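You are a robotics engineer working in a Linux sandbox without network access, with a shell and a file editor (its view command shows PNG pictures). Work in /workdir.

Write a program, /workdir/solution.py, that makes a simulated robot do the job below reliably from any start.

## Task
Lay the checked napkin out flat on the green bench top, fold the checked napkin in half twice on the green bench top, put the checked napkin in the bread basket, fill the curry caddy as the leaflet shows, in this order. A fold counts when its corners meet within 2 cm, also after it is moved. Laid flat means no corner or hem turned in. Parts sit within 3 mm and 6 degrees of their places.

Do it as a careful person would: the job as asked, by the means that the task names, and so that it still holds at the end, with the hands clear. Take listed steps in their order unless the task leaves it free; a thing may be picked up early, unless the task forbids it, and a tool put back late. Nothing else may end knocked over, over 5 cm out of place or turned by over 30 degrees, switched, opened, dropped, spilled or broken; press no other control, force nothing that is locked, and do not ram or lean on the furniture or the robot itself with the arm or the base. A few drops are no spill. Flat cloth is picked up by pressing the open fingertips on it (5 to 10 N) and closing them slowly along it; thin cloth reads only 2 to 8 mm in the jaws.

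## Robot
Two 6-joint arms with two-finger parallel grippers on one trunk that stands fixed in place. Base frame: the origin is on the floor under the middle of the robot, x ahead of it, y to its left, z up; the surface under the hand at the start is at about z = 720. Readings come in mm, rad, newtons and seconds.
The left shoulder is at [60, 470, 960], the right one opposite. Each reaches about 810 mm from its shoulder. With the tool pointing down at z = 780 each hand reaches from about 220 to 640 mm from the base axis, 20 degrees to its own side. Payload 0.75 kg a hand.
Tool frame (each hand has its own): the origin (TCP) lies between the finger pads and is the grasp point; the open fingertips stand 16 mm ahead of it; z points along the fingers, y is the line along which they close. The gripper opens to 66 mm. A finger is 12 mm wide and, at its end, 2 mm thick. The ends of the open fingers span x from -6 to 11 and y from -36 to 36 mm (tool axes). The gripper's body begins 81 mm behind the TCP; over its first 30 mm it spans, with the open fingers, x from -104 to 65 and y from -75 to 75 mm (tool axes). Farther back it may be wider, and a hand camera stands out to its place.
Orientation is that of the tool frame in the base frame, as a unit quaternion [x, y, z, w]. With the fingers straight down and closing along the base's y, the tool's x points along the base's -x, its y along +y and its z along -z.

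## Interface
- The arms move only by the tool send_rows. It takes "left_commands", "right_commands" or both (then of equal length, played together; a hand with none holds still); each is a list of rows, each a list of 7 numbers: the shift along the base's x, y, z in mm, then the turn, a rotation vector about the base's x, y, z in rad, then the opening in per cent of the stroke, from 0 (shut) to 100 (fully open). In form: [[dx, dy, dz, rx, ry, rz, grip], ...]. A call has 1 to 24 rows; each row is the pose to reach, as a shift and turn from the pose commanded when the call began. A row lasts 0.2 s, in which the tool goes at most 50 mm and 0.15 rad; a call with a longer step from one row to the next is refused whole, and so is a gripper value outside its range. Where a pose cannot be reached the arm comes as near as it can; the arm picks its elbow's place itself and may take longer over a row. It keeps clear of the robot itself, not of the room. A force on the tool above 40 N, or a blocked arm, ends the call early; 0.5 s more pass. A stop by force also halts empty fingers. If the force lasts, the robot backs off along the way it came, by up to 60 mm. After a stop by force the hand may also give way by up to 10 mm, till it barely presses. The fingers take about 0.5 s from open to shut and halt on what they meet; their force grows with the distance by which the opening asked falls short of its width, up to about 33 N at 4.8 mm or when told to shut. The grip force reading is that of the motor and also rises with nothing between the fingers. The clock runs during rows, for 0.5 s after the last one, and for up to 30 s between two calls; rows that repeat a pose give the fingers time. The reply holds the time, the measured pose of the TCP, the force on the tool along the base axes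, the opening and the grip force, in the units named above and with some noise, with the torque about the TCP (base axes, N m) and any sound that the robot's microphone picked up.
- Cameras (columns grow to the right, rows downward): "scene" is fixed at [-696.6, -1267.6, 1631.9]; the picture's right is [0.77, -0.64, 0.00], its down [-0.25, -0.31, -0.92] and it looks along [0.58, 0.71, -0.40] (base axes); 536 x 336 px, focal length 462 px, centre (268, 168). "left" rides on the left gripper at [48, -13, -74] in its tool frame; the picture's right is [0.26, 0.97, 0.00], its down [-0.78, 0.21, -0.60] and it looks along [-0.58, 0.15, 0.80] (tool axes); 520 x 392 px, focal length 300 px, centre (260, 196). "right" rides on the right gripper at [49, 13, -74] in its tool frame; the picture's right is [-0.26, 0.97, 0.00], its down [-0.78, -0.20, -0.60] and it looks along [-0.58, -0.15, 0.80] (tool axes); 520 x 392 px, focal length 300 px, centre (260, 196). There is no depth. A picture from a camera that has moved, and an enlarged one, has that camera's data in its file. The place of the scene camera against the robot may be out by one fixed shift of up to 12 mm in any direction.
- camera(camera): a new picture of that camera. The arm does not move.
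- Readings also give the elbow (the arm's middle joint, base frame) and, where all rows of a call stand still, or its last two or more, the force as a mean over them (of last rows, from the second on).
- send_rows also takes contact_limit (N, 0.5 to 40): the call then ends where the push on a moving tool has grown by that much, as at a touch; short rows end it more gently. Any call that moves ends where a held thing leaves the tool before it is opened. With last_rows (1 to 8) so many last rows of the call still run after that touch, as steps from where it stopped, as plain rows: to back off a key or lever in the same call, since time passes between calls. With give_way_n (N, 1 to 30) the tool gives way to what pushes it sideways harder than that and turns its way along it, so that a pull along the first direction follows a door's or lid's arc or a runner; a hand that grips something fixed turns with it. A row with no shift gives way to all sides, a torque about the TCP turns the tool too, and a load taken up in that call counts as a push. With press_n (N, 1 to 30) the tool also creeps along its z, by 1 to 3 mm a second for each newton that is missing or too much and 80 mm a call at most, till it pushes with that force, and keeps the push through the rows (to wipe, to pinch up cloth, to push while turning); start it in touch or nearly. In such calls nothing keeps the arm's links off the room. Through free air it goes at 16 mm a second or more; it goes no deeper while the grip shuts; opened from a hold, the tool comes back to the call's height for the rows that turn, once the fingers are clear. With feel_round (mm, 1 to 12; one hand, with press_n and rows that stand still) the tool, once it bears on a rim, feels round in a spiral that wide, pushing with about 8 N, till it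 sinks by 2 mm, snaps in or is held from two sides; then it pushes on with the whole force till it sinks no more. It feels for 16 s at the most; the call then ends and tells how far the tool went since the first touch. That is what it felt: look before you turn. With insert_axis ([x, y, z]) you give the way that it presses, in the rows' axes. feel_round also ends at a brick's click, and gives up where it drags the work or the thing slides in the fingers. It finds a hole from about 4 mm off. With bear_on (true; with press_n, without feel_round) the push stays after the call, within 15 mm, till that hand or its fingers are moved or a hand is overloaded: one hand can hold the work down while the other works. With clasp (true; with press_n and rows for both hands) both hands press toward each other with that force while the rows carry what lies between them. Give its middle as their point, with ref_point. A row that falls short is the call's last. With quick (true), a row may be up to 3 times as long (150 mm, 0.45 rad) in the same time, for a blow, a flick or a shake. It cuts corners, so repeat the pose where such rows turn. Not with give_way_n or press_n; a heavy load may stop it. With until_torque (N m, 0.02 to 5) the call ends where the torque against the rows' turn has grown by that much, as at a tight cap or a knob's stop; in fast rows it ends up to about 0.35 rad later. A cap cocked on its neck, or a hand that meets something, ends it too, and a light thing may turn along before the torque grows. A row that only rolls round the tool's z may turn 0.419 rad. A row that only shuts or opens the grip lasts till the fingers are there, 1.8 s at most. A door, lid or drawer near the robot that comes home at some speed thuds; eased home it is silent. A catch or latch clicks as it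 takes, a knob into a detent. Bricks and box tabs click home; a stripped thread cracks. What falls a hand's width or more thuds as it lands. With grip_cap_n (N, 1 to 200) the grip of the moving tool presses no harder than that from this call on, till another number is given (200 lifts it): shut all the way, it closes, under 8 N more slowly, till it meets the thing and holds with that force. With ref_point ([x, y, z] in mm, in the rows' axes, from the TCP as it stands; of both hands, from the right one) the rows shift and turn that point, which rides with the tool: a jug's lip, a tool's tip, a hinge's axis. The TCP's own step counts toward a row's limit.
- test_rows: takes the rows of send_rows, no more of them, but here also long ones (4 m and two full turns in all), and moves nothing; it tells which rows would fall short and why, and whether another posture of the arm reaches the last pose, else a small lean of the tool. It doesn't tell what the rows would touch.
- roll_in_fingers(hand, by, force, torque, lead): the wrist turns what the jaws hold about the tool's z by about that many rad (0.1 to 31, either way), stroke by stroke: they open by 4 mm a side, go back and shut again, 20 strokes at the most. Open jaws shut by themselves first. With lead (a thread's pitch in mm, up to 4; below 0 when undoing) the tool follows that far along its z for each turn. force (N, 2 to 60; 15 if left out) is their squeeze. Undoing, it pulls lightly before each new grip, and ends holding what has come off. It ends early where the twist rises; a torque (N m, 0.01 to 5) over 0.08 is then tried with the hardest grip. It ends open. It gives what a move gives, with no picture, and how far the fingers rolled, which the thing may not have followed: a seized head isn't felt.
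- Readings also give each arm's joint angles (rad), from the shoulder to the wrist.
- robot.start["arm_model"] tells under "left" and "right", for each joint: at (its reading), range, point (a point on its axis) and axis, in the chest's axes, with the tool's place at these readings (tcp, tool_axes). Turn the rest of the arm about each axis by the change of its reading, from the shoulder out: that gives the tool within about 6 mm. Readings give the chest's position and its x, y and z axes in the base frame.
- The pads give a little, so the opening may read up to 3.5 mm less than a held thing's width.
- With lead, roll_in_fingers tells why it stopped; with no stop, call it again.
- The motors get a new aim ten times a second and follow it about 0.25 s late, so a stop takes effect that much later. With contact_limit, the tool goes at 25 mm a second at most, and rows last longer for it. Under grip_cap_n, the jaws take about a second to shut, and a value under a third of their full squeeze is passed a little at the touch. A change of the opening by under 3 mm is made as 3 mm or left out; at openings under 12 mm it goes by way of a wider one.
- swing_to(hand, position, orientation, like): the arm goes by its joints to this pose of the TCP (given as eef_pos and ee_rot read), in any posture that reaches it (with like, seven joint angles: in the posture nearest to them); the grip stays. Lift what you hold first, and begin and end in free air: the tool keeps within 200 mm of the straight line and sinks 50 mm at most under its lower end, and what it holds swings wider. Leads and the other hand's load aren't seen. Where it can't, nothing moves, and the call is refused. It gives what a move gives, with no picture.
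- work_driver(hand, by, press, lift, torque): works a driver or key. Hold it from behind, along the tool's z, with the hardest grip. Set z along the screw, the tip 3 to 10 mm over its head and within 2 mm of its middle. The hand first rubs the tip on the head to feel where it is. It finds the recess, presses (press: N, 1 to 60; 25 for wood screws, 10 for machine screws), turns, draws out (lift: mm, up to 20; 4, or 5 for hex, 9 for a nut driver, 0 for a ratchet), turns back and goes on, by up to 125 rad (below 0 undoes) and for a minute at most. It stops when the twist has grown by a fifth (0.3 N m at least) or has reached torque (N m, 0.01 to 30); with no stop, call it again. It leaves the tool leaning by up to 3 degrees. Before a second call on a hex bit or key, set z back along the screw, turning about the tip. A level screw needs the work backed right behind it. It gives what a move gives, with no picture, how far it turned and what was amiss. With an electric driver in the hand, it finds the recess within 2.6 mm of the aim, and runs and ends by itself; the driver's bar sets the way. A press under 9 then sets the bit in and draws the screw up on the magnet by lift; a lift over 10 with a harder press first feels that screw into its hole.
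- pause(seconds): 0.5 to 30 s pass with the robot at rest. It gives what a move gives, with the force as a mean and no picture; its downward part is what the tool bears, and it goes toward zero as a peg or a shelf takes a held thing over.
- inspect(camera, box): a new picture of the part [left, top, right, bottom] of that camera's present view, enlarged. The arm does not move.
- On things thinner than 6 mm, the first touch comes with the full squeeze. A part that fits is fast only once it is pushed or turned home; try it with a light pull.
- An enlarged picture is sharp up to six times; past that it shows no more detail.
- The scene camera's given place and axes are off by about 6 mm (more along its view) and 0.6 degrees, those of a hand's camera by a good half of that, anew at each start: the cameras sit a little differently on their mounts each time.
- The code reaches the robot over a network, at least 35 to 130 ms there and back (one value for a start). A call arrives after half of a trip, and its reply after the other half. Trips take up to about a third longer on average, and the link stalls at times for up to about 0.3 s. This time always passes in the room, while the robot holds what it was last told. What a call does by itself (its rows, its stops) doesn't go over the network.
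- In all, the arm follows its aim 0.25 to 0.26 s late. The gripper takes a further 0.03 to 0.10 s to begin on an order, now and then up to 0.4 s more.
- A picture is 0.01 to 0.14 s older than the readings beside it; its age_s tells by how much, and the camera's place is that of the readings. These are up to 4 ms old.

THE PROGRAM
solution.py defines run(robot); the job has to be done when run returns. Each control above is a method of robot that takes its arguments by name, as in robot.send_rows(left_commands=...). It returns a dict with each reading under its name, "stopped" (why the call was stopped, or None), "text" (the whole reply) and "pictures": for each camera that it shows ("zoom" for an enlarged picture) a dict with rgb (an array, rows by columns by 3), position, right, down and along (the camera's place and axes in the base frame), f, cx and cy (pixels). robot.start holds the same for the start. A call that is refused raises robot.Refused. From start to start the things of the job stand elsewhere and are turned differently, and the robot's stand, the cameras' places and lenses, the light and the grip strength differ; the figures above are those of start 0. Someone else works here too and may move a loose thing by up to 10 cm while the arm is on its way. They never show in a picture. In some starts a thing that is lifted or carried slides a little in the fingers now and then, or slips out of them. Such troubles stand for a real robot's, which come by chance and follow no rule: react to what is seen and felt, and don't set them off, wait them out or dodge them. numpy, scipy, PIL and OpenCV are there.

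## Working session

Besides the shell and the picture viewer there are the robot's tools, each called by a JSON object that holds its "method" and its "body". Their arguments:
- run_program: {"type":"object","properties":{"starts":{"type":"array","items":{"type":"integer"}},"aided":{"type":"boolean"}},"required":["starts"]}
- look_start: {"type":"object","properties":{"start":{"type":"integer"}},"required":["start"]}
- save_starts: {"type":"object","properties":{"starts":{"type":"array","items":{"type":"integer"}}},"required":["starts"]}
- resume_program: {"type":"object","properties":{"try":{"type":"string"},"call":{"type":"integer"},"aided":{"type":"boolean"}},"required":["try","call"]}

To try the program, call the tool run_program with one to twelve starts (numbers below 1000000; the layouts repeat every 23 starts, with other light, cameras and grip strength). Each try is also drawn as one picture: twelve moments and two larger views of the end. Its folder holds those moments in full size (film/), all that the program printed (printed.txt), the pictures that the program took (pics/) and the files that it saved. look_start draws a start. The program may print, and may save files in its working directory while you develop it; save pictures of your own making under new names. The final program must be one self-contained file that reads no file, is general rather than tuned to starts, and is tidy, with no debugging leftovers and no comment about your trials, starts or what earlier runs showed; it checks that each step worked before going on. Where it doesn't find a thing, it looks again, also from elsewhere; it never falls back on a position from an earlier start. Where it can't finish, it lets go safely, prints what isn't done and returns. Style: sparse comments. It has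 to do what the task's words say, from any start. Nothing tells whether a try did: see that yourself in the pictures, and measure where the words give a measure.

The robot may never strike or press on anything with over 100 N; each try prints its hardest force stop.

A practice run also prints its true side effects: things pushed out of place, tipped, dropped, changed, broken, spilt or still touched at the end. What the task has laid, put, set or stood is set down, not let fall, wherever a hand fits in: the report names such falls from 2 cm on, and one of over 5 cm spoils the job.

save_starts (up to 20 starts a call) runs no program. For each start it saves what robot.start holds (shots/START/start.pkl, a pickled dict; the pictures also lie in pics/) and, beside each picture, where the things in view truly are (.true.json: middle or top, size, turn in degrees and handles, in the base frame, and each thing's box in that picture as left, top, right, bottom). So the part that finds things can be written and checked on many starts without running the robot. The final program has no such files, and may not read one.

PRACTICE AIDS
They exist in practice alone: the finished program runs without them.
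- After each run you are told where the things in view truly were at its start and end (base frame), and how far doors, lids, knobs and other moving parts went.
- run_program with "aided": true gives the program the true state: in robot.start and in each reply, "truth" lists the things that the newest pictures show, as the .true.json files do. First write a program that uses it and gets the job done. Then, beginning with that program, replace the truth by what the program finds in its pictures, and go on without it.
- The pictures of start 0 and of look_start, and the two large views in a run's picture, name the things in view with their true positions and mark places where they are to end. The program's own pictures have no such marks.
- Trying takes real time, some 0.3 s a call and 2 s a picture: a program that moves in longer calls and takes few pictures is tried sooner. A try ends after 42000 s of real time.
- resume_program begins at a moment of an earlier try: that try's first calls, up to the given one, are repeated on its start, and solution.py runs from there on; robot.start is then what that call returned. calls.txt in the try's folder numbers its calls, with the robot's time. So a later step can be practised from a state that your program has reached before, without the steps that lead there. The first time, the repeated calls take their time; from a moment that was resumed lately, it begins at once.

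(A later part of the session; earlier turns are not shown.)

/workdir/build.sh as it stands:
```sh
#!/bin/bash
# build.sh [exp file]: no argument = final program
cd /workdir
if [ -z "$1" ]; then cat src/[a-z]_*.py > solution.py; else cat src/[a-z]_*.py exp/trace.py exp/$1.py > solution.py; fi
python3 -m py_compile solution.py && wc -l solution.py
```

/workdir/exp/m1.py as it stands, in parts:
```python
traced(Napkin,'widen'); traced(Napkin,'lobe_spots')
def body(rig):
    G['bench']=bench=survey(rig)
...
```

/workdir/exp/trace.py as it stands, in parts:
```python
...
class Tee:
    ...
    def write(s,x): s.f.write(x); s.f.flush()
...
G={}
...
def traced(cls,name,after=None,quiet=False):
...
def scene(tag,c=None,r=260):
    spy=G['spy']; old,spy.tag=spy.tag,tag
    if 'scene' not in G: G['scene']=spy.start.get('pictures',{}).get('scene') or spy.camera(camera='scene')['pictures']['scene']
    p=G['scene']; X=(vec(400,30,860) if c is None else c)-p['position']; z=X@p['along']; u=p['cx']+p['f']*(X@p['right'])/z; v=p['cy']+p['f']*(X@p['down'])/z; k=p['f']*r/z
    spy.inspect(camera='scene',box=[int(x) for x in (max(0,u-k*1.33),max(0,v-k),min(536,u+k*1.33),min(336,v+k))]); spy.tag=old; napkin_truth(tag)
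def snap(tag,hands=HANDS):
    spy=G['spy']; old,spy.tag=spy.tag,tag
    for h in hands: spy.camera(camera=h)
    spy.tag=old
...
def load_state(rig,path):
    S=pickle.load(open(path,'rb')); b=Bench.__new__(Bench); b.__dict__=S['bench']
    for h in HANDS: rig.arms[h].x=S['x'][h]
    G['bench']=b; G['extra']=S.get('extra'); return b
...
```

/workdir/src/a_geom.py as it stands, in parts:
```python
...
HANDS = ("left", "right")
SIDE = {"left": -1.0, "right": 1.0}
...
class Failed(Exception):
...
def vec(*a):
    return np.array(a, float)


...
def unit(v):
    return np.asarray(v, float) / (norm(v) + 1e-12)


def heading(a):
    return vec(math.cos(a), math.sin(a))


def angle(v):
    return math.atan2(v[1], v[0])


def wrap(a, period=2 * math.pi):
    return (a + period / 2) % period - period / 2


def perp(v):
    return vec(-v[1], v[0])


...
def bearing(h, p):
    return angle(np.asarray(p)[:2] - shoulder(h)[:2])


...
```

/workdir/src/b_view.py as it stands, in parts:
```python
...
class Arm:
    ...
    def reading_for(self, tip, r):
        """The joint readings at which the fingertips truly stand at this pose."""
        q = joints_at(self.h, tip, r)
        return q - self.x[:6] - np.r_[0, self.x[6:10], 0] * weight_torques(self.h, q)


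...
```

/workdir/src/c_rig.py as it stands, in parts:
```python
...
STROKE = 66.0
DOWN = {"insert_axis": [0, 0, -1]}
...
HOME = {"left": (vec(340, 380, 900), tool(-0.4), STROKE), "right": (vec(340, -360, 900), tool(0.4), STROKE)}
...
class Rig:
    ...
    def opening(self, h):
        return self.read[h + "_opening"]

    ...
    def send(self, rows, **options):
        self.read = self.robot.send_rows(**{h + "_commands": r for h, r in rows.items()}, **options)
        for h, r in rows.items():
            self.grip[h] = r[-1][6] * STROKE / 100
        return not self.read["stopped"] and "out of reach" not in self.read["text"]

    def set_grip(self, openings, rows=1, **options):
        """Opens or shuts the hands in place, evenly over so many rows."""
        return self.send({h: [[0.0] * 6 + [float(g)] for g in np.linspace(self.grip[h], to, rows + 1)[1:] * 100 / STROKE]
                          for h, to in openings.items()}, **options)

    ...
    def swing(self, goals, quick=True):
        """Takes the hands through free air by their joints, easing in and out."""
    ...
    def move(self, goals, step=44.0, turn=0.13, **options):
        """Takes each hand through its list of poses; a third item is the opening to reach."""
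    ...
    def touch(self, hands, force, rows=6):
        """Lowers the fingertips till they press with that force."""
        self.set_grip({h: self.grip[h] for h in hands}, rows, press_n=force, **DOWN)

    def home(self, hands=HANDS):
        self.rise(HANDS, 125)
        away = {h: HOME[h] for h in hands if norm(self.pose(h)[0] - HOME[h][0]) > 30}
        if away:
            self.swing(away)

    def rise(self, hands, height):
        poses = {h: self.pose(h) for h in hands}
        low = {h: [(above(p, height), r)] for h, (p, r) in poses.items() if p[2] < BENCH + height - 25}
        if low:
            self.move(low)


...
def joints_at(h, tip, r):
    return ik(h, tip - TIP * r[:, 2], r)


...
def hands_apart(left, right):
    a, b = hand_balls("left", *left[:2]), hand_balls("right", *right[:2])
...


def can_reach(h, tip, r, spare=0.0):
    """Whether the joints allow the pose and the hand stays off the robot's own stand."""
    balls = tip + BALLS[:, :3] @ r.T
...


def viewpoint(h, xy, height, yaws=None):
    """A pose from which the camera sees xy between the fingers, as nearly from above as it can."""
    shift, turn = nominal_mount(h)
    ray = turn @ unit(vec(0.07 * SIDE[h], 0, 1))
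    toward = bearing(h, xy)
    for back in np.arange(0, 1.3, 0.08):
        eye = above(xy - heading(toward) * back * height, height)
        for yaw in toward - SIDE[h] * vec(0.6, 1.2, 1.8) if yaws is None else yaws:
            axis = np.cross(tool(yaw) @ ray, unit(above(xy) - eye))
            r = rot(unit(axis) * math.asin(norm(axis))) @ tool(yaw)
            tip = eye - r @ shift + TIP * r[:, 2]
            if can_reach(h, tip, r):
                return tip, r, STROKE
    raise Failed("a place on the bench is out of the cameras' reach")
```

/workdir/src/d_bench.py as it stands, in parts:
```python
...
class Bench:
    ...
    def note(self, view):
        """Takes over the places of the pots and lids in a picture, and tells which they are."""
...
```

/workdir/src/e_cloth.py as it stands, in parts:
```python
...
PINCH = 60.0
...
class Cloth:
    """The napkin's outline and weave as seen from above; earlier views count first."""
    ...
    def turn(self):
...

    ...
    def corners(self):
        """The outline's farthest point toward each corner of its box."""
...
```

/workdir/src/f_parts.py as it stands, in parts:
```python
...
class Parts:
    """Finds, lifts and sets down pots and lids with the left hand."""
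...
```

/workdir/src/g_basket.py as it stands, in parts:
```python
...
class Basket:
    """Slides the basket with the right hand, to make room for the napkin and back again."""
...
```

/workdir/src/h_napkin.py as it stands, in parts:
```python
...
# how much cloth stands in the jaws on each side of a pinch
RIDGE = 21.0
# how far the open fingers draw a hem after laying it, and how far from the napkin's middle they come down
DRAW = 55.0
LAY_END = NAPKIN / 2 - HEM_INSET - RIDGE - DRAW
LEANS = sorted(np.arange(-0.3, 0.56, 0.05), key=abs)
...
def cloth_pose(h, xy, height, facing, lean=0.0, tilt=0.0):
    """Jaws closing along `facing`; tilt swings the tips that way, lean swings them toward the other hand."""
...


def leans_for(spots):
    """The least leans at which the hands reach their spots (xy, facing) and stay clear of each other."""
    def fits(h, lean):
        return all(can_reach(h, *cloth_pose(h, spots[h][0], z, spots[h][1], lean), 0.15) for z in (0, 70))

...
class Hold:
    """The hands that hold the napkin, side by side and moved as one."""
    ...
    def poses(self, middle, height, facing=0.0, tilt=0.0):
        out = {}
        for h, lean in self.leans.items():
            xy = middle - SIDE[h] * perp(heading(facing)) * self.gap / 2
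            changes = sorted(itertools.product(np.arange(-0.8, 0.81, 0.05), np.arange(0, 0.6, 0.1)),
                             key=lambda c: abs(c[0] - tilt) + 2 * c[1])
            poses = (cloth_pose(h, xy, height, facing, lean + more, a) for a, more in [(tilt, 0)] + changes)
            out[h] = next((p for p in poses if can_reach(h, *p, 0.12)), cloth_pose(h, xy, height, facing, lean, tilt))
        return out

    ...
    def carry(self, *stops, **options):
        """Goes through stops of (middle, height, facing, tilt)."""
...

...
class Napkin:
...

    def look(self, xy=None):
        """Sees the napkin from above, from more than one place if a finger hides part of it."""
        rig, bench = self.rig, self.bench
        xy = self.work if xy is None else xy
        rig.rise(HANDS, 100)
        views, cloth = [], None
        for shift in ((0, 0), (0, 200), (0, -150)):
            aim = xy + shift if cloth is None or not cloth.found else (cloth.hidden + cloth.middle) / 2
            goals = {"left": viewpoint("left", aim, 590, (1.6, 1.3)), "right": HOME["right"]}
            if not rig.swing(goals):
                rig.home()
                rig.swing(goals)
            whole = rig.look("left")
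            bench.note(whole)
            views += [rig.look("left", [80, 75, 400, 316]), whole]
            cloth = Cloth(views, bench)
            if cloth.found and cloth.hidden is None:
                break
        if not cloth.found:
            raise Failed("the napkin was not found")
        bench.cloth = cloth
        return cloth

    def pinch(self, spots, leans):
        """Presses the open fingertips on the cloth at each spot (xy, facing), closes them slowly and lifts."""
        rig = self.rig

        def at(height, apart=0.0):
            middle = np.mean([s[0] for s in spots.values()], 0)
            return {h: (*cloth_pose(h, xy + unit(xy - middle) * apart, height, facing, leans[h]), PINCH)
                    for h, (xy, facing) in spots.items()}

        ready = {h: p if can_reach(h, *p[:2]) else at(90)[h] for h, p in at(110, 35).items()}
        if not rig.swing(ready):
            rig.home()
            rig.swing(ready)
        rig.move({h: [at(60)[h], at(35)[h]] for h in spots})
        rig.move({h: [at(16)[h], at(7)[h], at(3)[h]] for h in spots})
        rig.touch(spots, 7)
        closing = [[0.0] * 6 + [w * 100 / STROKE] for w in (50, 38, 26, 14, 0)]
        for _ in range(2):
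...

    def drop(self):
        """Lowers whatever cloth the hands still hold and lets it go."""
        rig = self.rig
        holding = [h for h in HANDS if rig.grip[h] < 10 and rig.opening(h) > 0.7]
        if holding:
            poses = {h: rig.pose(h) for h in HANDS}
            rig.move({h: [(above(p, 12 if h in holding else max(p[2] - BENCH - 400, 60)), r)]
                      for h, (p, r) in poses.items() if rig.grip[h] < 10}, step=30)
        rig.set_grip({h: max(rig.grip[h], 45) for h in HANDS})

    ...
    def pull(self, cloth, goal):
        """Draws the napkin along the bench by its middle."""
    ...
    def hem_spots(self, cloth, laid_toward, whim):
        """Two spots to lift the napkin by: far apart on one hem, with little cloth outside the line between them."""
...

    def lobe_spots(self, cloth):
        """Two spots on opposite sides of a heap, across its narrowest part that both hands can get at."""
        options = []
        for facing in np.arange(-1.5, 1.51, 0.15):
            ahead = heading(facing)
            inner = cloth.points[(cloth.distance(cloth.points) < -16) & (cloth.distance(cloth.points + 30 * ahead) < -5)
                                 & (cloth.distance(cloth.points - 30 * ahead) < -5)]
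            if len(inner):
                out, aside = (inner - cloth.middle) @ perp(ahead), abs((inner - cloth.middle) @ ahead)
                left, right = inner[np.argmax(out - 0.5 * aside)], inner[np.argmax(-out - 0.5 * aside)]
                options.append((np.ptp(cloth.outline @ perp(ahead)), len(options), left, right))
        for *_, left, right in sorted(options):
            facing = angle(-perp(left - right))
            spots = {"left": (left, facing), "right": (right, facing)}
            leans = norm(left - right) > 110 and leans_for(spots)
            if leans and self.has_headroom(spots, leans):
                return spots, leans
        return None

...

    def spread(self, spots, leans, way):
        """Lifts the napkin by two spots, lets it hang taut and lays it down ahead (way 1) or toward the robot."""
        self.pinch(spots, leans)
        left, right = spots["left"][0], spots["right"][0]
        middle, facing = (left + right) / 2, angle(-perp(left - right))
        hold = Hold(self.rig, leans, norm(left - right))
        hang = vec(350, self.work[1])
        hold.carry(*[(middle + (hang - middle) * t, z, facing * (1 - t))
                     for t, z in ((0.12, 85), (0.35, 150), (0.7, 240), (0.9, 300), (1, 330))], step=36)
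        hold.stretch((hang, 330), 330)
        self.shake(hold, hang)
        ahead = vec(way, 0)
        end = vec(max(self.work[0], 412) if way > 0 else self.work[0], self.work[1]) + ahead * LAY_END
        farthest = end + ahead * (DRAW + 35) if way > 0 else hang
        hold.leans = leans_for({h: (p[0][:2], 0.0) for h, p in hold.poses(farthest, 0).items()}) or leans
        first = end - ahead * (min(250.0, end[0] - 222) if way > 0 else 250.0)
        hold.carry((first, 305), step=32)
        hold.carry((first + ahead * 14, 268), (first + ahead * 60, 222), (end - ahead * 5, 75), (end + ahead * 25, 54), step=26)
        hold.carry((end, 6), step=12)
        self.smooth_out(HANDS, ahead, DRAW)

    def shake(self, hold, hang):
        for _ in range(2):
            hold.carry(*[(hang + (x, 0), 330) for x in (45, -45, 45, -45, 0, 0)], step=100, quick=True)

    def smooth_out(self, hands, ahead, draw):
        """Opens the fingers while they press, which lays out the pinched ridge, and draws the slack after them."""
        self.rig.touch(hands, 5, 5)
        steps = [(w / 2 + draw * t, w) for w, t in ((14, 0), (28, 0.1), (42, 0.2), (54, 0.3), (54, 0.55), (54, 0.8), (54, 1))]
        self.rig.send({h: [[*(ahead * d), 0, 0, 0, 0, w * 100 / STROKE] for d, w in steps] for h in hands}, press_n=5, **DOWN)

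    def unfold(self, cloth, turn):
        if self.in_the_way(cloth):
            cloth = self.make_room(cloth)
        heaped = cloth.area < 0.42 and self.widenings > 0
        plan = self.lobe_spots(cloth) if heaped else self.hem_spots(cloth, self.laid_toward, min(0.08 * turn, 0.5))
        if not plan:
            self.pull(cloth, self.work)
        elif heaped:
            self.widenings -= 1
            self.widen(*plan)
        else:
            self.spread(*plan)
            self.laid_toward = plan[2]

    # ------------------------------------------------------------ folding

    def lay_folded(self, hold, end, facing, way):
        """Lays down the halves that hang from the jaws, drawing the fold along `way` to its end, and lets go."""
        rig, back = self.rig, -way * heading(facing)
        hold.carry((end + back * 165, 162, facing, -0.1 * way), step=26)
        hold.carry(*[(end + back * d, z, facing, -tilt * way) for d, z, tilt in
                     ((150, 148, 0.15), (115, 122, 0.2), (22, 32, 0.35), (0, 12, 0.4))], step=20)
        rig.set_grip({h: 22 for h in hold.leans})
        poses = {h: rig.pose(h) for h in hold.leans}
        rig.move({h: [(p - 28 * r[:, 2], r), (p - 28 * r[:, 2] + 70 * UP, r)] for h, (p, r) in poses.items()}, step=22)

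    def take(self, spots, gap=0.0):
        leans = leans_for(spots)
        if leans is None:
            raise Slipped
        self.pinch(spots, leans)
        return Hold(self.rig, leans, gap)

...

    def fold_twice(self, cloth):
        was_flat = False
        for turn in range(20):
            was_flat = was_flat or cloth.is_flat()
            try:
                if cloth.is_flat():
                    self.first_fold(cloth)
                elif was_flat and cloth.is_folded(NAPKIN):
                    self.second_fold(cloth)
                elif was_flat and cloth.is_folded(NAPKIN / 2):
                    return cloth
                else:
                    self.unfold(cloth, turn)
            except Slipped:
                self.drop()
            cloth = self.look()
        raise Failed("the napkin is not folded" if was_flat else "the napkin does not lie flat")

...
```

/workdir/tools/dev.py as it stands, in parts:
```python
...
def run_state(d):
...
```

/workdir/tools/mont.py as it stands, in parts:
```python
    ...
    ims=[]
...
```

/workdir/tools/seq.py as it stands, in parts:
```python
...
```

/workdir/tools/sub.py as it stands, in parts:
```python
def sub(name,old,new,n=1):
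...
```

```bash
cd /workdir && for r in 010 011 012 013 014 015; do echo "== $r"; ls runs/${r}_start8; cut -c1-230 runs/${r}_start8/log.txt | head -40; done; cat exp/e7.py exp/e8.py exp/e9.py
```

```text
== 010
calls.txt
film
film.png
log.pkl
log.txt
pics
printed.txt
solution.py
variant 0 Tue Dec 29 07:05:05 2026
NAP dragged call 8 t=60 [[572, -135, 6], [261, -122, 1], [259, 207, 1], [577, 185, 19]] 0.95 19.0 sides [311. 329. 319. 320.]
  p touch l [282.7 176.3   4.5] err [-0.5  1.1  4.5] F [-1.52, 1.82, 5.06] open 30.2 0.1
  p touch r [288.6 -90.8   2.9] err [ 3.7 -1.   2.9] F [-0.26, -0.34, 2.2] open 29.7 0.0
   call 15 t=70.4 ['stopped in row 2 (left hand): the held thing left the tool; the commanded pose is now the measured one']
  p up l [279.2 177.7  35.8]  F [-0.7, 0.5, -1.3] open 0.0 25.1
  p up r [280.8 -95.2  32.8]  F [1.0, 0.5, -0.5] open 0.0 26.1
== 011
calls.txt
film
film.png
log.pkl
log.txt
pics
printed.txt
solution.py
variant 1 Tue Dec 29 07:08:48 2026
NAP dragged call 8 t=59 [[565, -138, 6], [262, -122, 1], [260, 208, 1], [579, 181, 19]] 0.94 19.0 sides [303. 330. 321. 320.]
  p touch l [284.3 177.3   4.5] err [0.1 1.1 4.5] F [-1.36, 1.85, 5.08] open 30.2 0.1
  p touch r [289.6 -91.9   2.7] err [ 3.8 -2.1  2.7] F [-0.82, -0.95, 2.71] open 29.7 0.0
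  p up l [280.9 178.1  35.4]  F [1.2, -2.3, -1.5] open 0.0 25.1
  p up r [282.9 -94.8  32.1]  F [1.7, 1.4, -2.9] open 1.4 33.5
== 012
calls.txt
film
film.png
log.pkl
log.txt
pics
printed.txt
solution.py
variant 2 Tue Dec 29 07:15:53 2026
NAP dragged call 8 t=59 [[570, -136, 6], [261, -121, 1], [260, 209, 1], [579, 184, 19]] 0.94 19.0 sides [309. 330. 320. 320.]
  p touch l [416.7 159.1   4.9] err [-0.4  0.1  4.9] F [-2.18, 1.7, 4.55] open 30.4 0.5
  p touch r [423.4 -95.4   3.3] err [ 5.5 -4.4  3.3] F [-0.23, -0.15, 1.44] open 29.7 0.0
  p up l [411.6 166.1  28.5]  F [-0.6, 0.7, -3.8] open 7.8 27.2
  p up r [407.9 -94.9  27.3]  F [0.2, -0.6, -3.0] open 0.0 26.1
== 013
calls.txt
film
film.png
log.pkl
log.txt
pics
printed.txt
solution.py
variant 3 Tue Dec 29 07:20:06 2026
NAP dragged call 8 t=59 [[570, -136, 6], [261, -122, 1], [259, 208, 1], [578, 184, 19]] 0.95 19.0 sides [309. 330. 320. 320.]
  p touch l [280.7 186.6   4.7] err [-0.3  0.4  4.7] F [-1.86, 2.08, 5.91] open 30.2 0.1
  p touch r [ 284.8 -102.5    2.8] err [ 2.  -2.6  2.8] F [-1.2, -1.05, 2.37] open 29.7 0.0
  p up l [276.4 188.6  34.7]  F [0.9, -2.0, -1.6] open 1.8 32.3
  p up r [ 278.  -106.9   32.3]  F [0.7, -0.1, -2.8] open 0.0 26.3
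== 014
calls.txt
film
film.png
log.pkl
log.txt
pics
printed.txt
solution.py
NAP start call 2 t=60 [[572, -135, 6], [261, -122, 1], [259, 207, 1], [577, 185, 19]] 0.95 19.0 sides [311. 329. 319. 320.]
  p touch l [287.5 173.9   4.8] err [-0.7 -1.2  4.8] F [-2.12, 3.82, 8.22] open 36.3 0.0
  p touch r [294.3 -90.3   2.5] err [ 4.4 -0.4  2.5] F [-2.43, -3.27, 8.92] open 35.8 0.3
  p up l [285.3 181.6  28.4]  F [0.3, -1.9, -2.6] open 0.0 26.2
  p up r [287.7 -95.4  25.1]  F [2.6, 3.7, -4.4] open 1.8 33.0
== 015
calls.txt
film
film.png
log.pkl
log.txt
pics
printed.txt
solution.py
  grip l [327.2 207.2  15.1] err [ 0.2 -0.8  3.1] F [-1.52, 1.74, 11.8] open 14.1 33.1
NAP dragged call 14 t=79 [[481, -22, 6], [216, 143, -7], [344, 400, 1], [530, 256, 25]] 0.68 46.0 sides [312. 287. 236. 283.]
BASE call 14
NAP start call 15 t=79 [[481, -22, 6], [216, 143, -7], [344, 400, 1], [530, 256, 25]] 0.68 46.0 sides [312. 287. 236. 283.]
  p touch l [426.2 299.1   5.9] err [-2.7 -4.4  5.9] F [-4.7, 1.14, 8.04] open 59.2 0.0
  p touch r [363.2  84.    6.6] err [ 6.6 -1.1  6.6] F [-3.71, -5.78, 7.37] open 59.5 0.1
  p up l [424.8 307.2  27.9]  F [1.4, -2.0, -2.8] open 2.5 33.5
  p up r [350.   76.7  15.1]  F [3.6, 6.9, -3.2] open 2.1 33.2
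NAP up call 23 t=94 [[444, -15, 6], [229, 125, 1], [391, 403, 15], [525, 255, 25]] 0.63 60.0 sides [257. 322. 200. 283.]
NAP hang call 25 t=99 [[491, -114, 36], [441, -64, 31], [404, 240, 126], [480, 164, 40]] 0.16 189.0 sides [ 71. 321. 138. 278.]
NAP held call 29 t=102 [[435, -120, 5], [399, -58, 1], [306, 203, 1], [444, 155, 9]] 0.4 54.0 sides [ 72. 277. 146. 275.]
   call 33 t=105.0 ["left hand out of reach, approached as far as the arm can: row 2 (row 2: the arm would meet the robot's body; short by 18.0 mm and 0.0 rad)"]
NAP fold1 call 39 t=109 [[439, -118, 6], [400, -58, 1], [308, 213, 1], [442, 157, 10]] 0.47 32.0 sides [ 72. 286. 146. 275.]
BASE call 39
def body(g):
    V=0; Y=vec(0,1); X=vec(1,0)
    C=nap(g,'start')[:,:2]
    near=sorted(sorted(C,key=lambda c:c[0])[:2],key=lambda c:-c[1]); far=sorted(sorted(C,key=lambda c:c[0])[2:],key=lambda c:-c[1])
    t=unit(near[0]-near[1]); n=-perp(t); d,w,sd=29,36,32
    a,b=near[0]-t*sd+n*d,near[1]+t*sd+n*d; L=leans_for(a,b); gap=norm(a-b); m=(a+b)/2
    if not pinch4(g,{h:(p[0][:2],p[1]) for h,p in pair_pose(m,t,gap,0,L).items()},w,'p',pics=True): return
    e=(far[0]+far[1])/2-n*(d+6)
    both(g,[tilted(m+(e-m)*k,t,gap,z,L) for k,z in ((.25,85),(.5,120),(.75,85),(.95,30),(1,14))],step=22); side(g,'held')
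    snap(g,'down'); g.set_grip({h:20 for h in HANDS}); snap(g,'open20'); side(g,'open20')
    g.set_grip({h:66 for h in HANDS}); snap(g,'open66'); side(g,'open66')
    both(g,[tilted(e,t,gap,90,L)],step=20); snap(g,'released'); side(g,'released')
    top(g,'fold1')
def body(g):
    Y=vec(0,1); X=vec(1,0)
    carry(g,'left',vec(327,208),vec(400,380),12)
    drag(g,vec(420,130),vec(420,-70),vec(0,30))
    print('BASE call',g.robot.n)
    C=nap(g,'start'); near,far=nearfar(C); m=C[:,:2].mean(0)
    t=unit(near[0]-near[1]+far[0]-far[1]); n=-perp(t); gap=230; w=60
    a,b=m+t*gap/2,m-t*gap/2; L=leans_for(a,b)
    ok=pinch4(g,spots_of(a,b,L),w,'p'); nap(g,'up')
    if not ok: return
    c=vec(0,45)
    both(g,[tilted(m,t,gap,100,L),tilted(m+n*20,t,gap,165,L),tilted(c+X*450,Y,gap,160,L)],step=22); nap(g,'hang'); snap(g,'hang')
    both(g,[tilted(c+X*430,Y,gap,130,L,.2),tilted(c+X*370,Y,gap,65,L,.4),tilted(c+X*310,Y,gap,16,L,.5)],step=20); side(g,'held',r=180)
    snap(g,'down'); g.set_grip({h:20 for h in HANDS}); away(g,HANDS); snap(g,'released')
    top(g,'fold1'); print('BASE call',g.robot.n)
import re
def body(g):
    g.move({'left':[(vec(400,380,900),tool(0))],'right':[(vec(400,-380,900),tool(0))]})
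    h='left'; p0=np.array(g.read[h+'_eef_pos']); r0=Rotation.from_quat(g.read[h+'_ee_rot']).as_matrix(); shown=0
    for y in (0,160,330,470,560):
      for name,r in (('y0',tool(0)),('y-90',tool(-1.57)),('y90',tool(1.57)),('y-90 t+.5',ry(-.5)@tool(-1.57)),('y0 l-.3',tool(0,-.3))):
        out=[]
        for z in (5,60,150):
            xs=np.arange(380,140,-10.)
            rows=[[*map(float,vec(x,y,720+z)-TIP*r[:,2]-p0),*map(float,rotvec(r@r0.T)),100] for x in xs]
            t=g.robot.test_rows(left_commands=rows)['text']
            if shown<2 and y==160: print(t[:700]); shown+=1
            m=[(int(a),b) for a,b in re.findall(r'row (\d+): ([^;)]*)',t)]
            out.append((int(xs[m[0][0]-1]),m[0][1][-22:]) if m else None)
        print(y,name,out)
```

```bash
cd /workdir && grep -h "^ *up " runs/019_start*/log.txt runs/020_start*/log.txt | grep -o " o[0-9.]*" | tr -d ' o' | sort -n | uniq -c | awk '{printf "%s:%s ",$2,$1}'; echo; python3 tools/seq.py 020 3 12 13 14 15 16 17 18 19 20 21 22 | sed 's/{[^}]*}//g' | cut -c1-260; grep -n "pinch4" -A22 exp/lib5.py | head -60
```

```text
0.0:8 1.5:1 1.6:6 1.7:10 1.8:16 1.9:25 2.0:31 2.1:5 2.2:18 2.3:14 2.4:3 2.5:6 2.6:2 2.7:5 2.8:2 2.9:6 3.0:2 3.1:3 3.2:4 3.3:1 3.4:6 3.5:2 3.6:2 3.8:1 4.0:1 4.1:1 4.5:3 4.6:2 6.1:1 6.3:1 6.5:1 6.9:1 7.5:1 7.7:1 7.8:2 8.4:1 8.5:1 8.8:1 9.0:1 9.1:2 9.2:1 9.3:1 9.6:1 9.9:1 10.0:1 10.4:1 10.5:2 10.6:2 10.7:1 11.0:1 11.1:1 
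3 [#23 0.22] move_aside move_aside [#71 0.22]  widen [#91 0.28]  S- [#122 0.71] S+! [#144 0.79]  S+ [#175 0.89]  S- [#203 0.77] END t=277 real 3717
12 [#23 0.25]  widen [#56 0.24]  S- [#81 0.24] S+ [#107 0.39]  S- [#132 0.67]  S+  [#161 0.8]  S- [#189 0.91] first_fold [#210 0.51] second_fold [#227 0.26] stow END t=366 real 5365
13 [#23 0.2] move_aside move_aside [#70 0.2]  widen  [#91 0.24]  widen [#111 0.29]  S+  [#137 0.45]  S- [#168 0.77] move_aside  [#195 0.77]  S+  [#224 0.89] END t=322 real 4172
14 [#23 0.29]   widen [#57 0.28] widen! [#73 0.29]  S+  [#101 0.7]  S- [#126 0.69]  S+ [#154 0.76]  S- [#179 0.71] END t=265 real 4030
15 [#23 0.3]   widen [#57 0.27]  S+  [#82 0.47] S- [#112 0.77]  S+  [#141 0.79]  S- [#169 0.74] END t=265 real 3116
16 [#23 0.21] pull  [#55 0.22] move_aside move_aside  [#92 0.22]  widen [#112 0.25]  widen [#132 0.31]  S- [#157 0.44] S+  [#184 0.61] END t=269 real 3743
17 [#23 0.28] move_aside [#54 0.28] widen!  [#71 0.3] widen [#91 0.48] S- [#116 0.84] S+! [#132 0.84] S+  [#161 0.47]  S- [#192 0.72] END t=296 real 3939
18 [#23 0.3] pull  [#52 0.3] widen!  [#69 0.31]  S- [#100 0.57]  S+  [#126 0.71]  S- [#151 0.77]  S+  [#177 0.78] END t=273 real 3339
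19 [#23 0.27] move_aside [#40 0.27]  widen [#60 0.23]  widen  [#80 0.24]  S- [#111 0.49]  S+  [#139 0.79] S- [#166 0.84] END t=259 real 3192
20 [#23 0.22] move_aside [#55 0.22]  widen [#75 0.25]  widen [#95 0.32]  S- [#120 0.52]  S+ [#148 0.8] S- [#172 0.88] END t=262 real 2888
21 [#23 0.3] move_aside move_aside [#69 0.3]  widen  [#90 0.32]  S- [#115 0.54] S+!  [#138 0.54]  S+  [#166 0.86] S- [#193 0.85] END t=266 real 3333
22 [#23 0.26]  move_aside move_aside  [#88 0.26]   widen [#109 0.25] widen! [#125 0.28]  S+  [#157 0.72]  S- [#182 0.82]  S+  [#208 0.84] END t=292 real 3188
104:def pinch4(g,spots,width,tag,press=7,lift=35,pics=False):
105-    hs=list(spots)
106-    g.move({h:[(above(xy,100),r,width),(above(xy,50),r)] for h,(xy,r) in spots.items()})
107-    g.move({h:[(above(xy,22),r),(above(xy,9),r),(above(xy,5),r)] for h,(xy,r) in spots.items()})
108-    touch(g,hs,press,6); show(g,tag+' touch',{h:above(spots[h][0]) for h in hs},hs)
109-    if pics: snap(g,tag+' touch',hs)
110-    R=[[0.]*6+[x/.66] for x in np.linspace(width,14,5)[1:]]+[[0.]*7]
111-    g.send({h:R for h in hs},press_n=press,insert_axis=[0,0,-1]); g.grip.update({h:0 for h in hs})
112-    g.move({h:[(above(xy,lift),r,0)] for h,(xy,r) in spots.items()},step=20)
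113-    show(g,tag+' up',None,hs); snap(g,tag+' up',hs)
114-    return all(g.opening(h)>0.8 for h in hs)
115-def side(g,tag,h='right',r=110): return nap(g,tag,c=g.pose(h)[0],r=r)
116-def carry(g,h,a,b,z,open_=34,yaw=None):
117-    r=tool(bearing(h,a) if yaw is None else yaw)
118-    g.go(h,(above(a,90),r,open_),(above(a,40),r)); g.go(h,(above(a,z+8),r),(above(a,z),r),(above(a,z),r))
119-    g.set_grip({h:0}); show(g,'grip',{h:above(a,z)},[h])
120-    g.go(h,(above(a,90),r),(above(b,90),r),(above(b,z+25),r)); g.go(h,(above(b,z+8),r),(above(b,z),r),(above(b,z),r))
121-    g.set_grip({h:open_}); g.go(h,(above(b,100),r))
122-def nearfar(C):
123-    o=sorted(C[:,:2],key=lambda c:c[0]); return sorted(o[:2],key=lambda c:-c[1]),sorted(o[2:],key=lambda c:-c[1])
124-def spots_of(a,b,L): return {h:(p[0][:2],p[1]) for h,p in pair_pose((a+b)/2,unit(a-b),norm(a-b),0,L).items()}
125-def away(g,hs,d=45,up=60): g.move({h:[(g.pose(h)[0]-g.pose(h)[1][:,2]*d,g.pose(h)[1]),(g.pose(h)[0]-g.pose(h)[1][:,2]*d+UP*up,g.pose(h)[1])] for h in hs},step=25)
```

```bash
cd /workdir && grep -h "! call" runs/020_start*/log.txt | grep -v stretch | cut -c1-300 | sed 's/call [0-9]* t=[0-9.]*//; s/row [0-9]*/row N/g; s/[0-9.]* mm/X mm/g; s/[0-9.]* rad/X rad/g' | sort | uniq -c | sort -rn | head -12; grep -h "look \[" runs/020_start1[3-5]/log.txt | head -3; tail -5 runs/014_start8/calls.txt; head -50 runs/014_start8/calls.txt | cut -c1-100 | tail -22; cat runs/014_start8/printed.txt | head -5
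```

```text
      3    !  widen.pinch ['stopped in row N (right hand): the held thing left the tool; the commanded pose is now the measured one']
      1    !  spread.pinch ['stopped in row N (right hand): the held thing left the tool; the commanded pose is now the measured one']
      1    !  spread ['right hand out of reach, approached as far as the arm can: row N (row N: joint 2 at its end (1 is at the shoulder); short by X mm and X rad)']
      1    !  move_aside.pick ['stopped in row N (left hand): the held thing left the tool; the commanded pose is now the measured one']
   ! call 87 t=110.9 look ['left hand out of reach, approached as far as the arm can: row 8 (row 8: the arm is stretched; short by 27.0 mm and 0.227 rad)']
   ! call 133 t=189.1 look ['left hand out of reach, approached as far as the arm can: row 7 (row 7: the arm is stretched; short by 32.0 mm and 0.227 rad)']
   ! call 185 t=261.0 make_room.look ['left hand out of reach, approached as far as the arm can: row 9 (row 9: the arm is stretched; short by 11.0 mm and 0.035 rad)']
44 65.6 s camera
45 68.3 s send_rows
46 69.6 s send_rows
47 69.8 s camera
48 70.0 s camera
27 44.5 s send_rows
28 45.8 s send_rows
29 45.9 s camera
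30 46.1 s camera
31 50.0 s send_rows
32 52.1 s send_rows
33 54.0 s send_rows
34 55.2 s send_rows
35 56.9 s send_rows
36 58.4 s send_rows
37 59.5 s send_rows
38 59.7 s camera
39 59.9 s inspect
40 61.9 s send_rows
41 63.4 s send_rows
42 65.2 s send_rows
43 65.4 s camera
44 65.6 s camera
45 68.3 s send_rows
46 69.6 s send_rows
47 69.8 s camera
48 70.0 s camera
```

```bash
cd /workdir && python3 - <<'E'
import sys; sys.path.insert(0,'/workdir/tools')
from dev import *
for s in (12,13,20):
    arms,b=run_state(f'/workdir/runs/020_start{s}')
    for aim in (b.work,b.work+(0,200),b.work+(0,-150),b.work+(90,0)):
        t,r,_=viewpoint('left',aim,590,(1.6,1.3))
        print(s,aim,t,joints_at('left',t,r),arms['left'].reading_for(t,r))
E
```

```text
12 [395.  20.] [ 368.07   36.89 1209.58] [0.81 0.29 0.79 0.36 1.44 2.45] [0.8  0.3  0.78 0.42 1.44 2.41]
12 [395. 220.] [ 391.62  205.45 1208.49] [0.42 0.02 1.13 0.52 1.59 2.14] [0.4  0.03 1.12 0.58 1.6  2.09]
12 [ 395. -130.] [ 333.6   -41.24 1213.81] [0.98 0.32 0.8  0.3  1.2  2.53] [0.96 0.34 0.79 0.36 1.2  2.49]
12 [485.  20.] [ 427.31   62.6  1211.01] [0.67 0.34 0.73 0.45 1.42 2.29] [0.65 0.36 0.72 0.51 1.43 2.24]
13 [420.  20.] [ 391.98   36.06 1209.54] [0.77 0.39 0.63 0.38 1.51 2.44] [0.76 0.38 0.63 0.42 1.52 2.46]
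13 [420. 220.] [ 416.62  205.45 1208.49] [0.39 0.11 1.02 0.53 1.63 2.13] [0.38 0.1  1.02 0.58 1.64 2.15]
13 [ 420. -130.] [ 355.37  -43.08 1213.73] [0.94 0.4  0.67 0.32 1.26 2.51] [0.93 0.4  0.67 0.36 1.27 2.53]
13 [510.  20.] [ 422.42   89.15 1213.  ] [0.61 0.18 1.   0.51 1.29 2.15] [0.61 0.18 0.99 0.56 1.3  2.17]
20 [395.  20.] [ 368.07   36.89 1209.58] [0.81 0.29 0.79 0.36 1.44 2.45] [0.83 0.29 0.79 0.33 1.41 2.45]
20 [395. 220.] [ 391.62  205.45 1208.49] [0.42 0.02 1.13 0.52 1.59 2.14] [0.43 0.02 1.13 0.5  1.56 2.14]
20 [ 395. -130.] [ 333.6   -41.24 1213.81] [0.98 0.32 0.8  0.3  1.2  2.53] [0.99 0.33 0.8  0.27 1.17 2.53]
20 [485.  20.] [ 427.31   62.6  1211.01] [0.67 0.34 0.73 0.45 1.42 2.29] [0.68 0.35 0.72 0.43 1.39 2.29]
```

```bash
cd /workdir && cat > /tmp/g.py <<'E'
import sys; sys.path.insert(0,'/workdir/tools')
from dev import *
def ok(c,f,gap,zs,tilt=0):
    spots={h:(c-SIDE[h]*perp(heading(f))*gap/2,f) for h in HANDS}
    def fits(h,a): return all(can_reach(h,*cloth_pose(h,spots[h][0],z,f,a,tilt),.15) for z in zs)
    best=None
    for a in LEANS:
        if not fits('left',a): continue
        for b in LEANS:
            if fits('right',b) and hands_apart(cloth_pose('left',spots['left'][0],zs[0],f,a,tilt),cloth_pose('right',spots['right'][0],zs[0],f,b,tilt))>22:
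                if best is None or max(abs(a),abs(b))<max(map(abs,best)): best=(round(a,2),round(b,2))
    return best
for c in (vec(395,20),vec(425,20),vec(400,-50)):
  for deg in (-70,-60,-50,-40,40,50,60,70):
    f=math.radians(deg); f2=f-math.copysign(math.pi/2,f)
    n=heading(f)
    print(c,deg,'way-1',ok(c+82*n,f,240,[160]),ok(c-82*n,f,240,[10],.4),'way+1',ok(c-82*n,f,240,[160]),ok(c+82*n,f,240,[10],-.4),'| second',ok(c,f2,120,[0,170]))
E
python3 /tmp/g.py 2>&1 | sed 's/np.float64//g'
```

```text
[395.  20.] -70 way-1 None None way+1 ((-0.0), (-0.0)) None | second None
[395.  20.] -60 way-1 None None way+1 ((-0.0), (-0.0)) None | second None
[395.  20.] -50 way-1 None None way+1 ((-0.0), (-0.0)) None | second None
[395.  20.] -40 way-1 None None way+1 ((-0.0), (-0.0)) None | second None
[395.  20.] 40 way-1 None None way+1 ((-0.0), (-0.0)) None | second None
[395.  20.] 50 way-1 None None way+1 ((-0.0), (-0.0)) None | second None
[395.  20.] 60 way-1 None None way+1 ((-0.0), (-0.0)) None | second None
[395.  20.] 70 way-1 None None way+1 ((-0.0), (-0.0)) None | second ((0.55), (0.35))
[425.  20.] -70 way-1 None None way+1 ((-0.0), (-0.0)) None | second ((0.35), (0.55))
[425.  20.] -60 way-1 None None way+1 ((-0.0), (-0.0)) None | second None
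[425.  20.] -50 way-1 None None way+1 ((-0.0), (-0.0)) None | second None
[425.  20.] -40 way-1 None ((0.3), (-0.2)) way+1 ((-0.0), (-0.0)) None | second None
[425.  20.] 40 way-1 None ((-0.25), (0.3)) way+1 ((-0.0), (-0.0)) None | second None
[425.  20.] 50 way-1 None ((-0.1), (0.15)) way+1 ((-0.0), (-0.0)) None | second None
[425.  20.] 60 way-1 None ((-0.0), (-0.0)) way+1 ((-0.0), (-0.0)) None | second ((0.55), (0.35))
[425.  20.] 70 way-1 None None way+1 ((-0.0), (-0.05)) None | second ((0.5), (0.4))
[400. -50.] -70 way-1 None ((0.05), (-0.1)) way+1 ((-0.05), (-0.0)) None | second ((0.4), (0.5))
[400. -50.] -60 way-1 None ((0.15), (-0.25)) way+1 ((-0.0), (-0.0)) None | second ((0.35), (0.55))
[400. -50.] -50 way-1 None None way+1 ((-0.0), (-0.0)) None | second ((0.35), (0.55))
[400. -50.] -40 way-1 None None way+1 ((-0.0), (-0.0)) None | second ((0.4), (0.5))
[400. -50.] 40 way-1 None None way+1 ((-0.0), (-0.0)) None | second None
[400. -50.] 50 way-1 None None way+1 ((-0.0), (-0.0)) None | second None
[400. -50.] 60 way-1 None None way+1 ((-0.0), (-0.0)) None | second None
[400. -50.] 70 way-1 None None way+1 ((0.1), (0.1)) None | second None
```

```bash
cd /workdir && cat tools/sub.py
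python3 - <<'E'
import sys; sys.path.insert(0,'/workdir/tools')
from sub import *
f='/workdir/src/h_napkin.py'
s=open(f).read()
def cut(s,a,b,new=''):
    i=s.index(a); j=s.index(b,i); return s[:i]+new+s[j:]
s=cut(s,'    def lobe_spots','    def spread')
s=cut(s,'    def shake','    def smooth_out')
s=s.replace("        self.shake(hold, hang)\n","")
s=cut(s,'        heaped = cloth.area','    # ------------------------------------------------------------ folding','''        plan = self.hem_spots(cloth, self.laid_toward, min(0.08 * turn, 0.5))
        if plan:
            self.spread(*plan)
            self.laid_toward = plan[2]
        else:
            self.pull(cloth, self.work)

''')
s=cut(s,'    def look(self','    def drop(self)','''    def look(self, xy=None):
        """Sees the napkin from above, from more than one place if a finger hides part of it."""
        rig, bench = self.rig, self.bench
        xy = self.work if xy is None else xy
        rig.rise(HANDS, 100)
        views, cloth = [], None
        for shift in ((0, 0), (0, 200), (0, -150), (-120, 0)):
            aim = xy + shift if cloth is None or not cloth.found else cloth.middle + 0.6 * (cloth.hidden - cloth.middle)
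            goals = {"left": viewpoint("left", aim, 560, (1.6, 1.3), 0.85), "right": HOME["right"]}
            if not rig.swing(goals):
                rig.swing(goals, quick=False)
            whole = rig.look("left")
            bench.note(whole)
            views += [rig.look("left", [70, 65, 410, 321]), whole]
            cloth = Cloth(views, bench)
            if cloth.found and cloth.hidden is None:
                break
        if not cloth.found:
            raise Failed("the napkin was not found")
        bench.cloth = cloth
        return cloth

    def pinch(self, spots, leans, press=7, toward=0):
        """Presses the open fingertips on the cloth at each spot (xy, facing), closes them slowly and lifts.

        With toward = 1 or -1 the finger on that side stays where it is and the other one comes to it."""
        rig = self.rig

        def at(height, apart=0.0, shift=0.0):
            middle = np.mean([s[0] for s in spots.values()], 0)
            return {h: (*cloth_pose(h, xy + unit(xy - middle) * apart + heading(facing) * shift
                                    - heading(bearing(h, xy)) * CREEP, height, facing, leans[h]), PINCH)
                    for h, (xy, facing) in spots.items()}

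        ready = {h: p if can_reach(h, *p[:2]) else at(90)[h] for h, p in at(110, 35).items()}
        if not rig.swing(ready):
            rig.home()
            rig.swing(ready)
        rig.move({h: [at(60)[h], at(35)[h]] for h in spots})
        rig.move({h: [at(z + 11 * abs(math.sin(leans[h])))[h] for z in (16, 7, 3)] for h in spots})
        rig.touch(spots, press)
        closing = {h: [[*(heading(facing) * toward * (PINCH - w) / 2), 0, 0, 0, 0, w * 100 / STROKE] for w in (50, 38, 26, 14, 0)]
                   for h, (_, facing) in spots.items()}
        if not rig.send(closing, press_n=press, grip_cap_n=200, **DOWN):
            rig.set_grip({h: 0 for h in spots}, press_n=press, **DOWN)
        rig.move({h: [(*at(40, shift=toward * PINCH / 2)[h][:2], 0)] for h in spots}, step=20)
        if min(rig.opening(h) for h in spots) < 0.7:
            raise Slipped

''')
s=cut(s,'    def take(self','    def fold_twice','''    def take(self, middle, facing, gap, **options):
        spots = {h: (middle - SIDE[h] * perp(heading(facing)) * gap / 2, facing) for h in HANDS}
        leans = leans_for(spots)
        if leans is None:
            raise Slipped
        self.pinch(spots, leans, **options)
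        return Hold(self.rig, leans, gap)

    def fold(self, middle, facing, gap, place, turn):
        """Lifts the napkin along its middle line, so that the halves hang together, and lays it down turned."""
        hold = self.take(middle, facing, gap)
        end = place - 52 * heading(turn)
        hold.carry((middle, 110, facing), (middle, 175, facing),
                   *[(middle + (end + 165 * heading(turn) - middle) * t, 175, facing + (turn - facing) * t)
                     for t in (0.25, 0.5, 0.75)], step=24, turn=0.09)
        self.lay_folded(hold, end, turn, -1)

    def first_fold(self, cloth):
        side = 1 if self.work[1] > -10 else -1
        self.fold(cloth.corners().mean(0), wrap(cloth.turn(), math.pi / 2), 240, vec(420, 25 * side), 1.05 * side)

    def second_fold(self, cloth):
        self.fold(cloth.corners().mean(0), wrap(cloth.turn(), math.pi), 120, vec(390, 30), 0.0)

''')
s=s.replace("RIDGE = 21.0\n","RIDGE = 21.0\n# how far the soft joints let the fingertips slide outward as they press\nCREEP = 4.5\n")
open(f,'w').write(s)
f='/workdir/src/c_rig.py'
s=open(f).read()
s=s.replace("def viewpoint(h, xy, height, yaws=None):","def viewpoint(h, xy, height, yaws=None, elbow=0.0):").replace("            if can_reach(h, tip, r):\n                return tip, r, STROKE","            if can_reach(h, tip, r) and joints_at(h, tip, r)[2] > elbow:\n                return tip, r, STROKE")
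open(f,'w').write(s)
f='/workdir/exp/trace.py'
s=open(f).read()
s=s.replace("traced(Napkin,'widen'); traced(Napkin,'lobe_spots')\n","")
open(f,'w').write(s)
E
cat > /tmp/g.py <<'E'
import sys; sys.path.insert(0,'/workdir/tools')
from dev import *
for x in (390,405,420,435,450):
  for y in (-10,10,25,40,60):
    print(x,y,[ (lambda L: L and [round(float(v),2) for v in L.values()])(leans_for({h:(vec(x,y)-SIDE[h]*perp(heading(f))*60,f) for h in HANDS})) for f in (-.35,-.45,-.52,-.6,-.7)])
H=Hold(None,{'left':0,'right':0},240); t=1.05; end=vec(420,25)-52*heading(t)
for d,z,tilt in ((165,162,.1),(150,148,.15),(115,122,.2),(22,32,.35),(0,12,.4)):
    P=H.poses(end+d*heading(t),z,t,tilt); print(d,[(P[h][0].round(),P[h][1][:,2],can_reach(h,*P[h])) for h in HANDS],hands_apart(P['left'],P['right']))
for aim in (vec(395,20),vec(430,20),vec(520,20),vec(330,20),vec(420,-130)):
    t,r,_=viewpoint('left',aim,560,(1.6,1.3),.85); print(aim,t,joints_at('left',t,r))
E
python3 /tmp/g.py
```

```text
def sub(name,old,new,n=1):
    path=name if name.startswith('/') else '/workdir/src/'+name
    s=open(path).read(); assert old in s,(path,old); open(path,'w').write(s.replace(old,new) if n==0 else s.replace(old,new,n))
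def between(name,a,b,new):
    path=name if name.startswith('/') else '/workdir/src/'+name
    s=open(path).read(); i=s.index(a); j=len(s) if b is None else s.index(b,i); open(path,'w').write(s[:i]+new+s[j:])
390 -10 [None, None, None, None, None]
390 10 [None, None, None, None, None]
390 25 [[0.55, 0.35], None, None, None, None]
390 40 [[0.55, 0.35], [0.55, 0.35], [0.55, 0.35], [0.55, 0.35], [0.55, 0.35]]
390 60 [[0.5, 0.4], [0.55, 0.35], [0.55, 0.35], [0.55, 0.35], [0.55, 0.35]]
405 -10 [None, None, None, None, None]
405 10 [[0.55, 0.35], None, None, None, None]
405 25 [[0.55, 0.35], [0.55, 0.35], [0.55, 0.35], [0.55, 0.35], [0.55, 0.35]]
405 40 [[0.5, 0.4], [0.55, 0.35], [0.55, 0.35], [0.55, 0.35], [0.55, 0.35]]
405 60 [[0.5, 0.4], [0.5, 0.4], [0.5, 0.4], [0.5, 0.4], [0.5, 0.4]]
420 -10 [[0.55, 0.35], None, None, None, None]
420 10 [[0.55, 0.35], [0.55, 0.35], [0.55, 0.35], None, None]
420 25 [[0.5, 0.4], [0.55, 0.35], [0.55, 0.35], [0.55, 0.35], [0.55, 0.35]]
420 40 [[0.5, 0.4], [0.55, 0.35], [0.55, 0.35], [0.55, 0.35], [0.55, 0.35]]
420 60 [[0.5, 0.4], [0.5, 0.4], [0.5, 0.4], [0.5, 0.4], [0.5, 0.4]]
435 -10 [[0.55, 0.35], [0.55, 0.35], None, None, None]
435 10 [[0.5, 0.4], [0.55, 0.35], [0.55, 0.35], [0.55, 0.35], None]
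435 25 [[0.5, 0.4], [0.5, 0.4], [0.55, 0.35], [0.55, 0.35], None]
435 40 [[0.5, 0.4], [0.5, 0.4], [0.5, 0.4], [0.5, 0.4], [0.5, 0.4]]
435 60 [[0.45, 0.45], [0.5, 0.4], [0.5, 0.4], [0.5, 0.4], [0.5, 0.4]]
450 -10 [[0.5, 0.4], [0.55, 0.35], None, None, None]
450 10 [[0.5, 0.4], [0.5, 0.4], [0.55, 0.35], None, None]
450 25 [[0.45, 0.45], [0.5, 0.4], [0.5, 0.4], None, None]
450 40 [[0.45, 0.45], [0.5, 0.4], [0.5, 0.4], [0.5, 0.4], None]
450 60 [[0.45, 0.45], [0.45, 0.45], [0.45, 0.45], [0.5, 0.4], [0.5, 0.4]]
165 [(array([372., 183., 882.]), array([ 0.05,  0.09, -1.  ]), True), (array([580.,  63., 882.]), array([ 0.05,  0.09, -1.  ]), False)] 28.000000000000014
150 [(array([365., 170., 868.]), array([ 0.07,  0.13, -0.99]), True), (array([573.,  50., 868.]), array([ 0.34,  0.59, -0.73]), True)] 30.00184907811743
115 [(array([347., 139., 842.]), array([ 0.1 ,  0.17, -0.98]), True), (array([555.,  20., 842.]), array([ 0.26,  0.45, -0.85]), True)] 28.493946696358847
22 [(array([301.,  59., 752.]), array([ 0.17,  0.3 , -0.94]), True), (array([509., -61., 752.]), array([ 0.17,  0.3 , -0.94]), True)] 28.0
0 [(array([290.,  40., 732.]), array([ 0.19,  0.34, -0.92]), True), (array([498., -80., 732.]), array([ 0.19,  0.34, -0.92]), True)] 28.0
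[395.  20.] [ 369.5    34.96 1179.58] [0.81 0.23 0.98 0.37 1.31 2.41]
[430.  20.] [ 379.44   62.46 1181.15] [0.74 0.13 1.16 0.44 1.2  2.27]
[520.  20.] [ 436.65   83.19 1182.96] [0.61 0.2  1.08 0.53 1.21 2.09]
[330.  20.] [ 326.62    5.45 1178.49] [0.94 0.28 0.87 0.27 1.4  2.58]
[ 420. -130.] [ 339.51  -16.85 1186.47] [0.93 0.15 1.19 0.4  0.94 2.36]
```

```bash
cd /workdir && python3 - <<'E'
import sys; sys.path.insert(0,'/workdir/tools')
from sub import *
sub('h_napkin.py',"spots[h][1], lean), 0.15) for z in (0, 70))","spots[h][1], lean), 0.05) for z in (0, 70))")
sub('h_napkin.py',"if can_reach(h, *p, 0.12))","if can_reach(h, *p, 0.03))")
sub('h_napkin.py',"math.pi / 2), 240, vec(420, 25 * side), 1.05 * side)","math.pi / 2), 230, vec(420, 25 * side), 0.98 * side)")
sub('h_napkin.py',"end + 165 * heading(turn) - middle","end + 152 * heading(turn) - middle")
sub('h_napkin.py',"hold.carry((end + back * 165, 162, facing, -0.1 * way), step=26)","hold.carry((end + back * 152, 162, facing, -0.1 * way), step=26)")
sub('h_napkin.py',"((150, 148, 0.15), (115, 122, 0.2), (22, 32, 0.35), (0, 12, 0.4))","((146, 146, 0.15), (115, 120, 0.2), (70, 78, 0.3), (22, 32, 0.35), (0, 12, 0.4))")
E
cat > exp/t5.py <<'E'
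_lay=Napkin.lay_folded
def lay(self,hold,*a):
    scene('hang2'); snap('hang2'); _lay(self,hold,*a)
Napkin.lay_folded=lay
def true_corners():
    return np.array([t['own_corners'] for t in G['spy'].truth if 'own_corners' in t][0],float)[:,:2]
def body(rig):
    bench=load_state(rig,'/workdir/runs/019_start8/state.pkl')
    parts=Parts(rig,bench); basket=Basket(rig,bench); nap=Napkin(rig,bench,parts,basket)
    cloth=nap.look(); C=true_corners(); near=sorted(sorted(C,key=lambda c:c[0])[:2],key=lambda c:-c[1])
    n=-perp(unit(near[0]-near[1])); m=(near[0]+near[1])/2+165*n
    nap.fold(m,angle(n),230,vec(420,25),.98)
    cloth=nap.look(); print('BASE',G['spy'].n)
    nap.second_fold(cloth); cloth=nap.look()
E
./build.sh t5 && FLAT=1 python3 tools/mock.py 8; cut -c1-200 /tmp/mock_start8/log.txt | tail -30
```

```text
1662 solution.py
    touch l [438.  163.    3.3] F[0 0 0] o60.0 r [433.7 -74.3  -2.2] F[0 0 0] o60.0
 pinch #3-10 t=12 ({left:([434.8 157.5] -0.00) right:([434.1 -72.5] -0.00)} {left:0.05 right:-0.00}) -> None
    up l [425.8 156.9  44.3] F[0 0 0] o2.0 r [429.2 -76.3  44.9] F[0 0 0] o2.0
NAP up #12 [[590, -128, 1], [269, -121, 1], [270, 207, 1], [584, 189, 1]] 0.28 top 64.0 sides [321, 328, 314, 317] diag 463 441
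NAP hang2 #14 [[590, -128, 1], [269, -121, 1], [270, 207, 1], [584, 189, 1]] 0.28 top 64.0 sides [321, 328, 314, 317] diag 463 441
 lay_folded #16-20 t=23 (_ [391.  -18.2] 0.98 -1) -> None
 look #20-23 t=26 () -> Cloth(0.29)
NAP look #23 [[280, 200, 1], [280, -100, 1], [580, -100, 1], [580, 200, 1]] 0.28 top 64.0 sides [300, 300, 300, 300] diag 424 424
     seen [[356, 78], [406, -38], [594, 136], [540, 200]] box [183. 265.] gaps [30.3 58.2 80.  17.9]
BASE 23
 second_fold #23-23 t=26 (Cloth(0.29)) -> EXC
Traceback (most recent call last):
  File "solution.py", line 1633, in run
    try: body(rig)
         ~~~~^^^^^
  File "solution.py", line 1662, in body
    nap.second_fold(cloth); cloth=nap.look()
    ~~~~~~~~~~~~~~~^^^^^^^
  File "solution.py", line 1599, in w
    try: r=f(self,*a,**k); return r
           ~^^^^^^^^^^^^^
  File "solution.py", line 1497, in second_fold
    self.fold(cloth.corners().mean(0), wrap(cloth.turn(), math.pi), 120, vec(390, 30), 0.0)
    ~~~~~~~~~^^^^^^^^^^^^^^^^^^^^^^^^^^^^^^^^^^^^^^^^^^^^^^^^^^^^^^^^^^^^^^^^^^^^^^^^^^^^^^
  File "solution.py", line 1485, in fold
    hold = self.take(middle, facing, gap)
  File "solution.py", line 1479, in take
    raise Slipped
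Slipped
END t=26 real 1EXCEPTION
mock time 25.6
```

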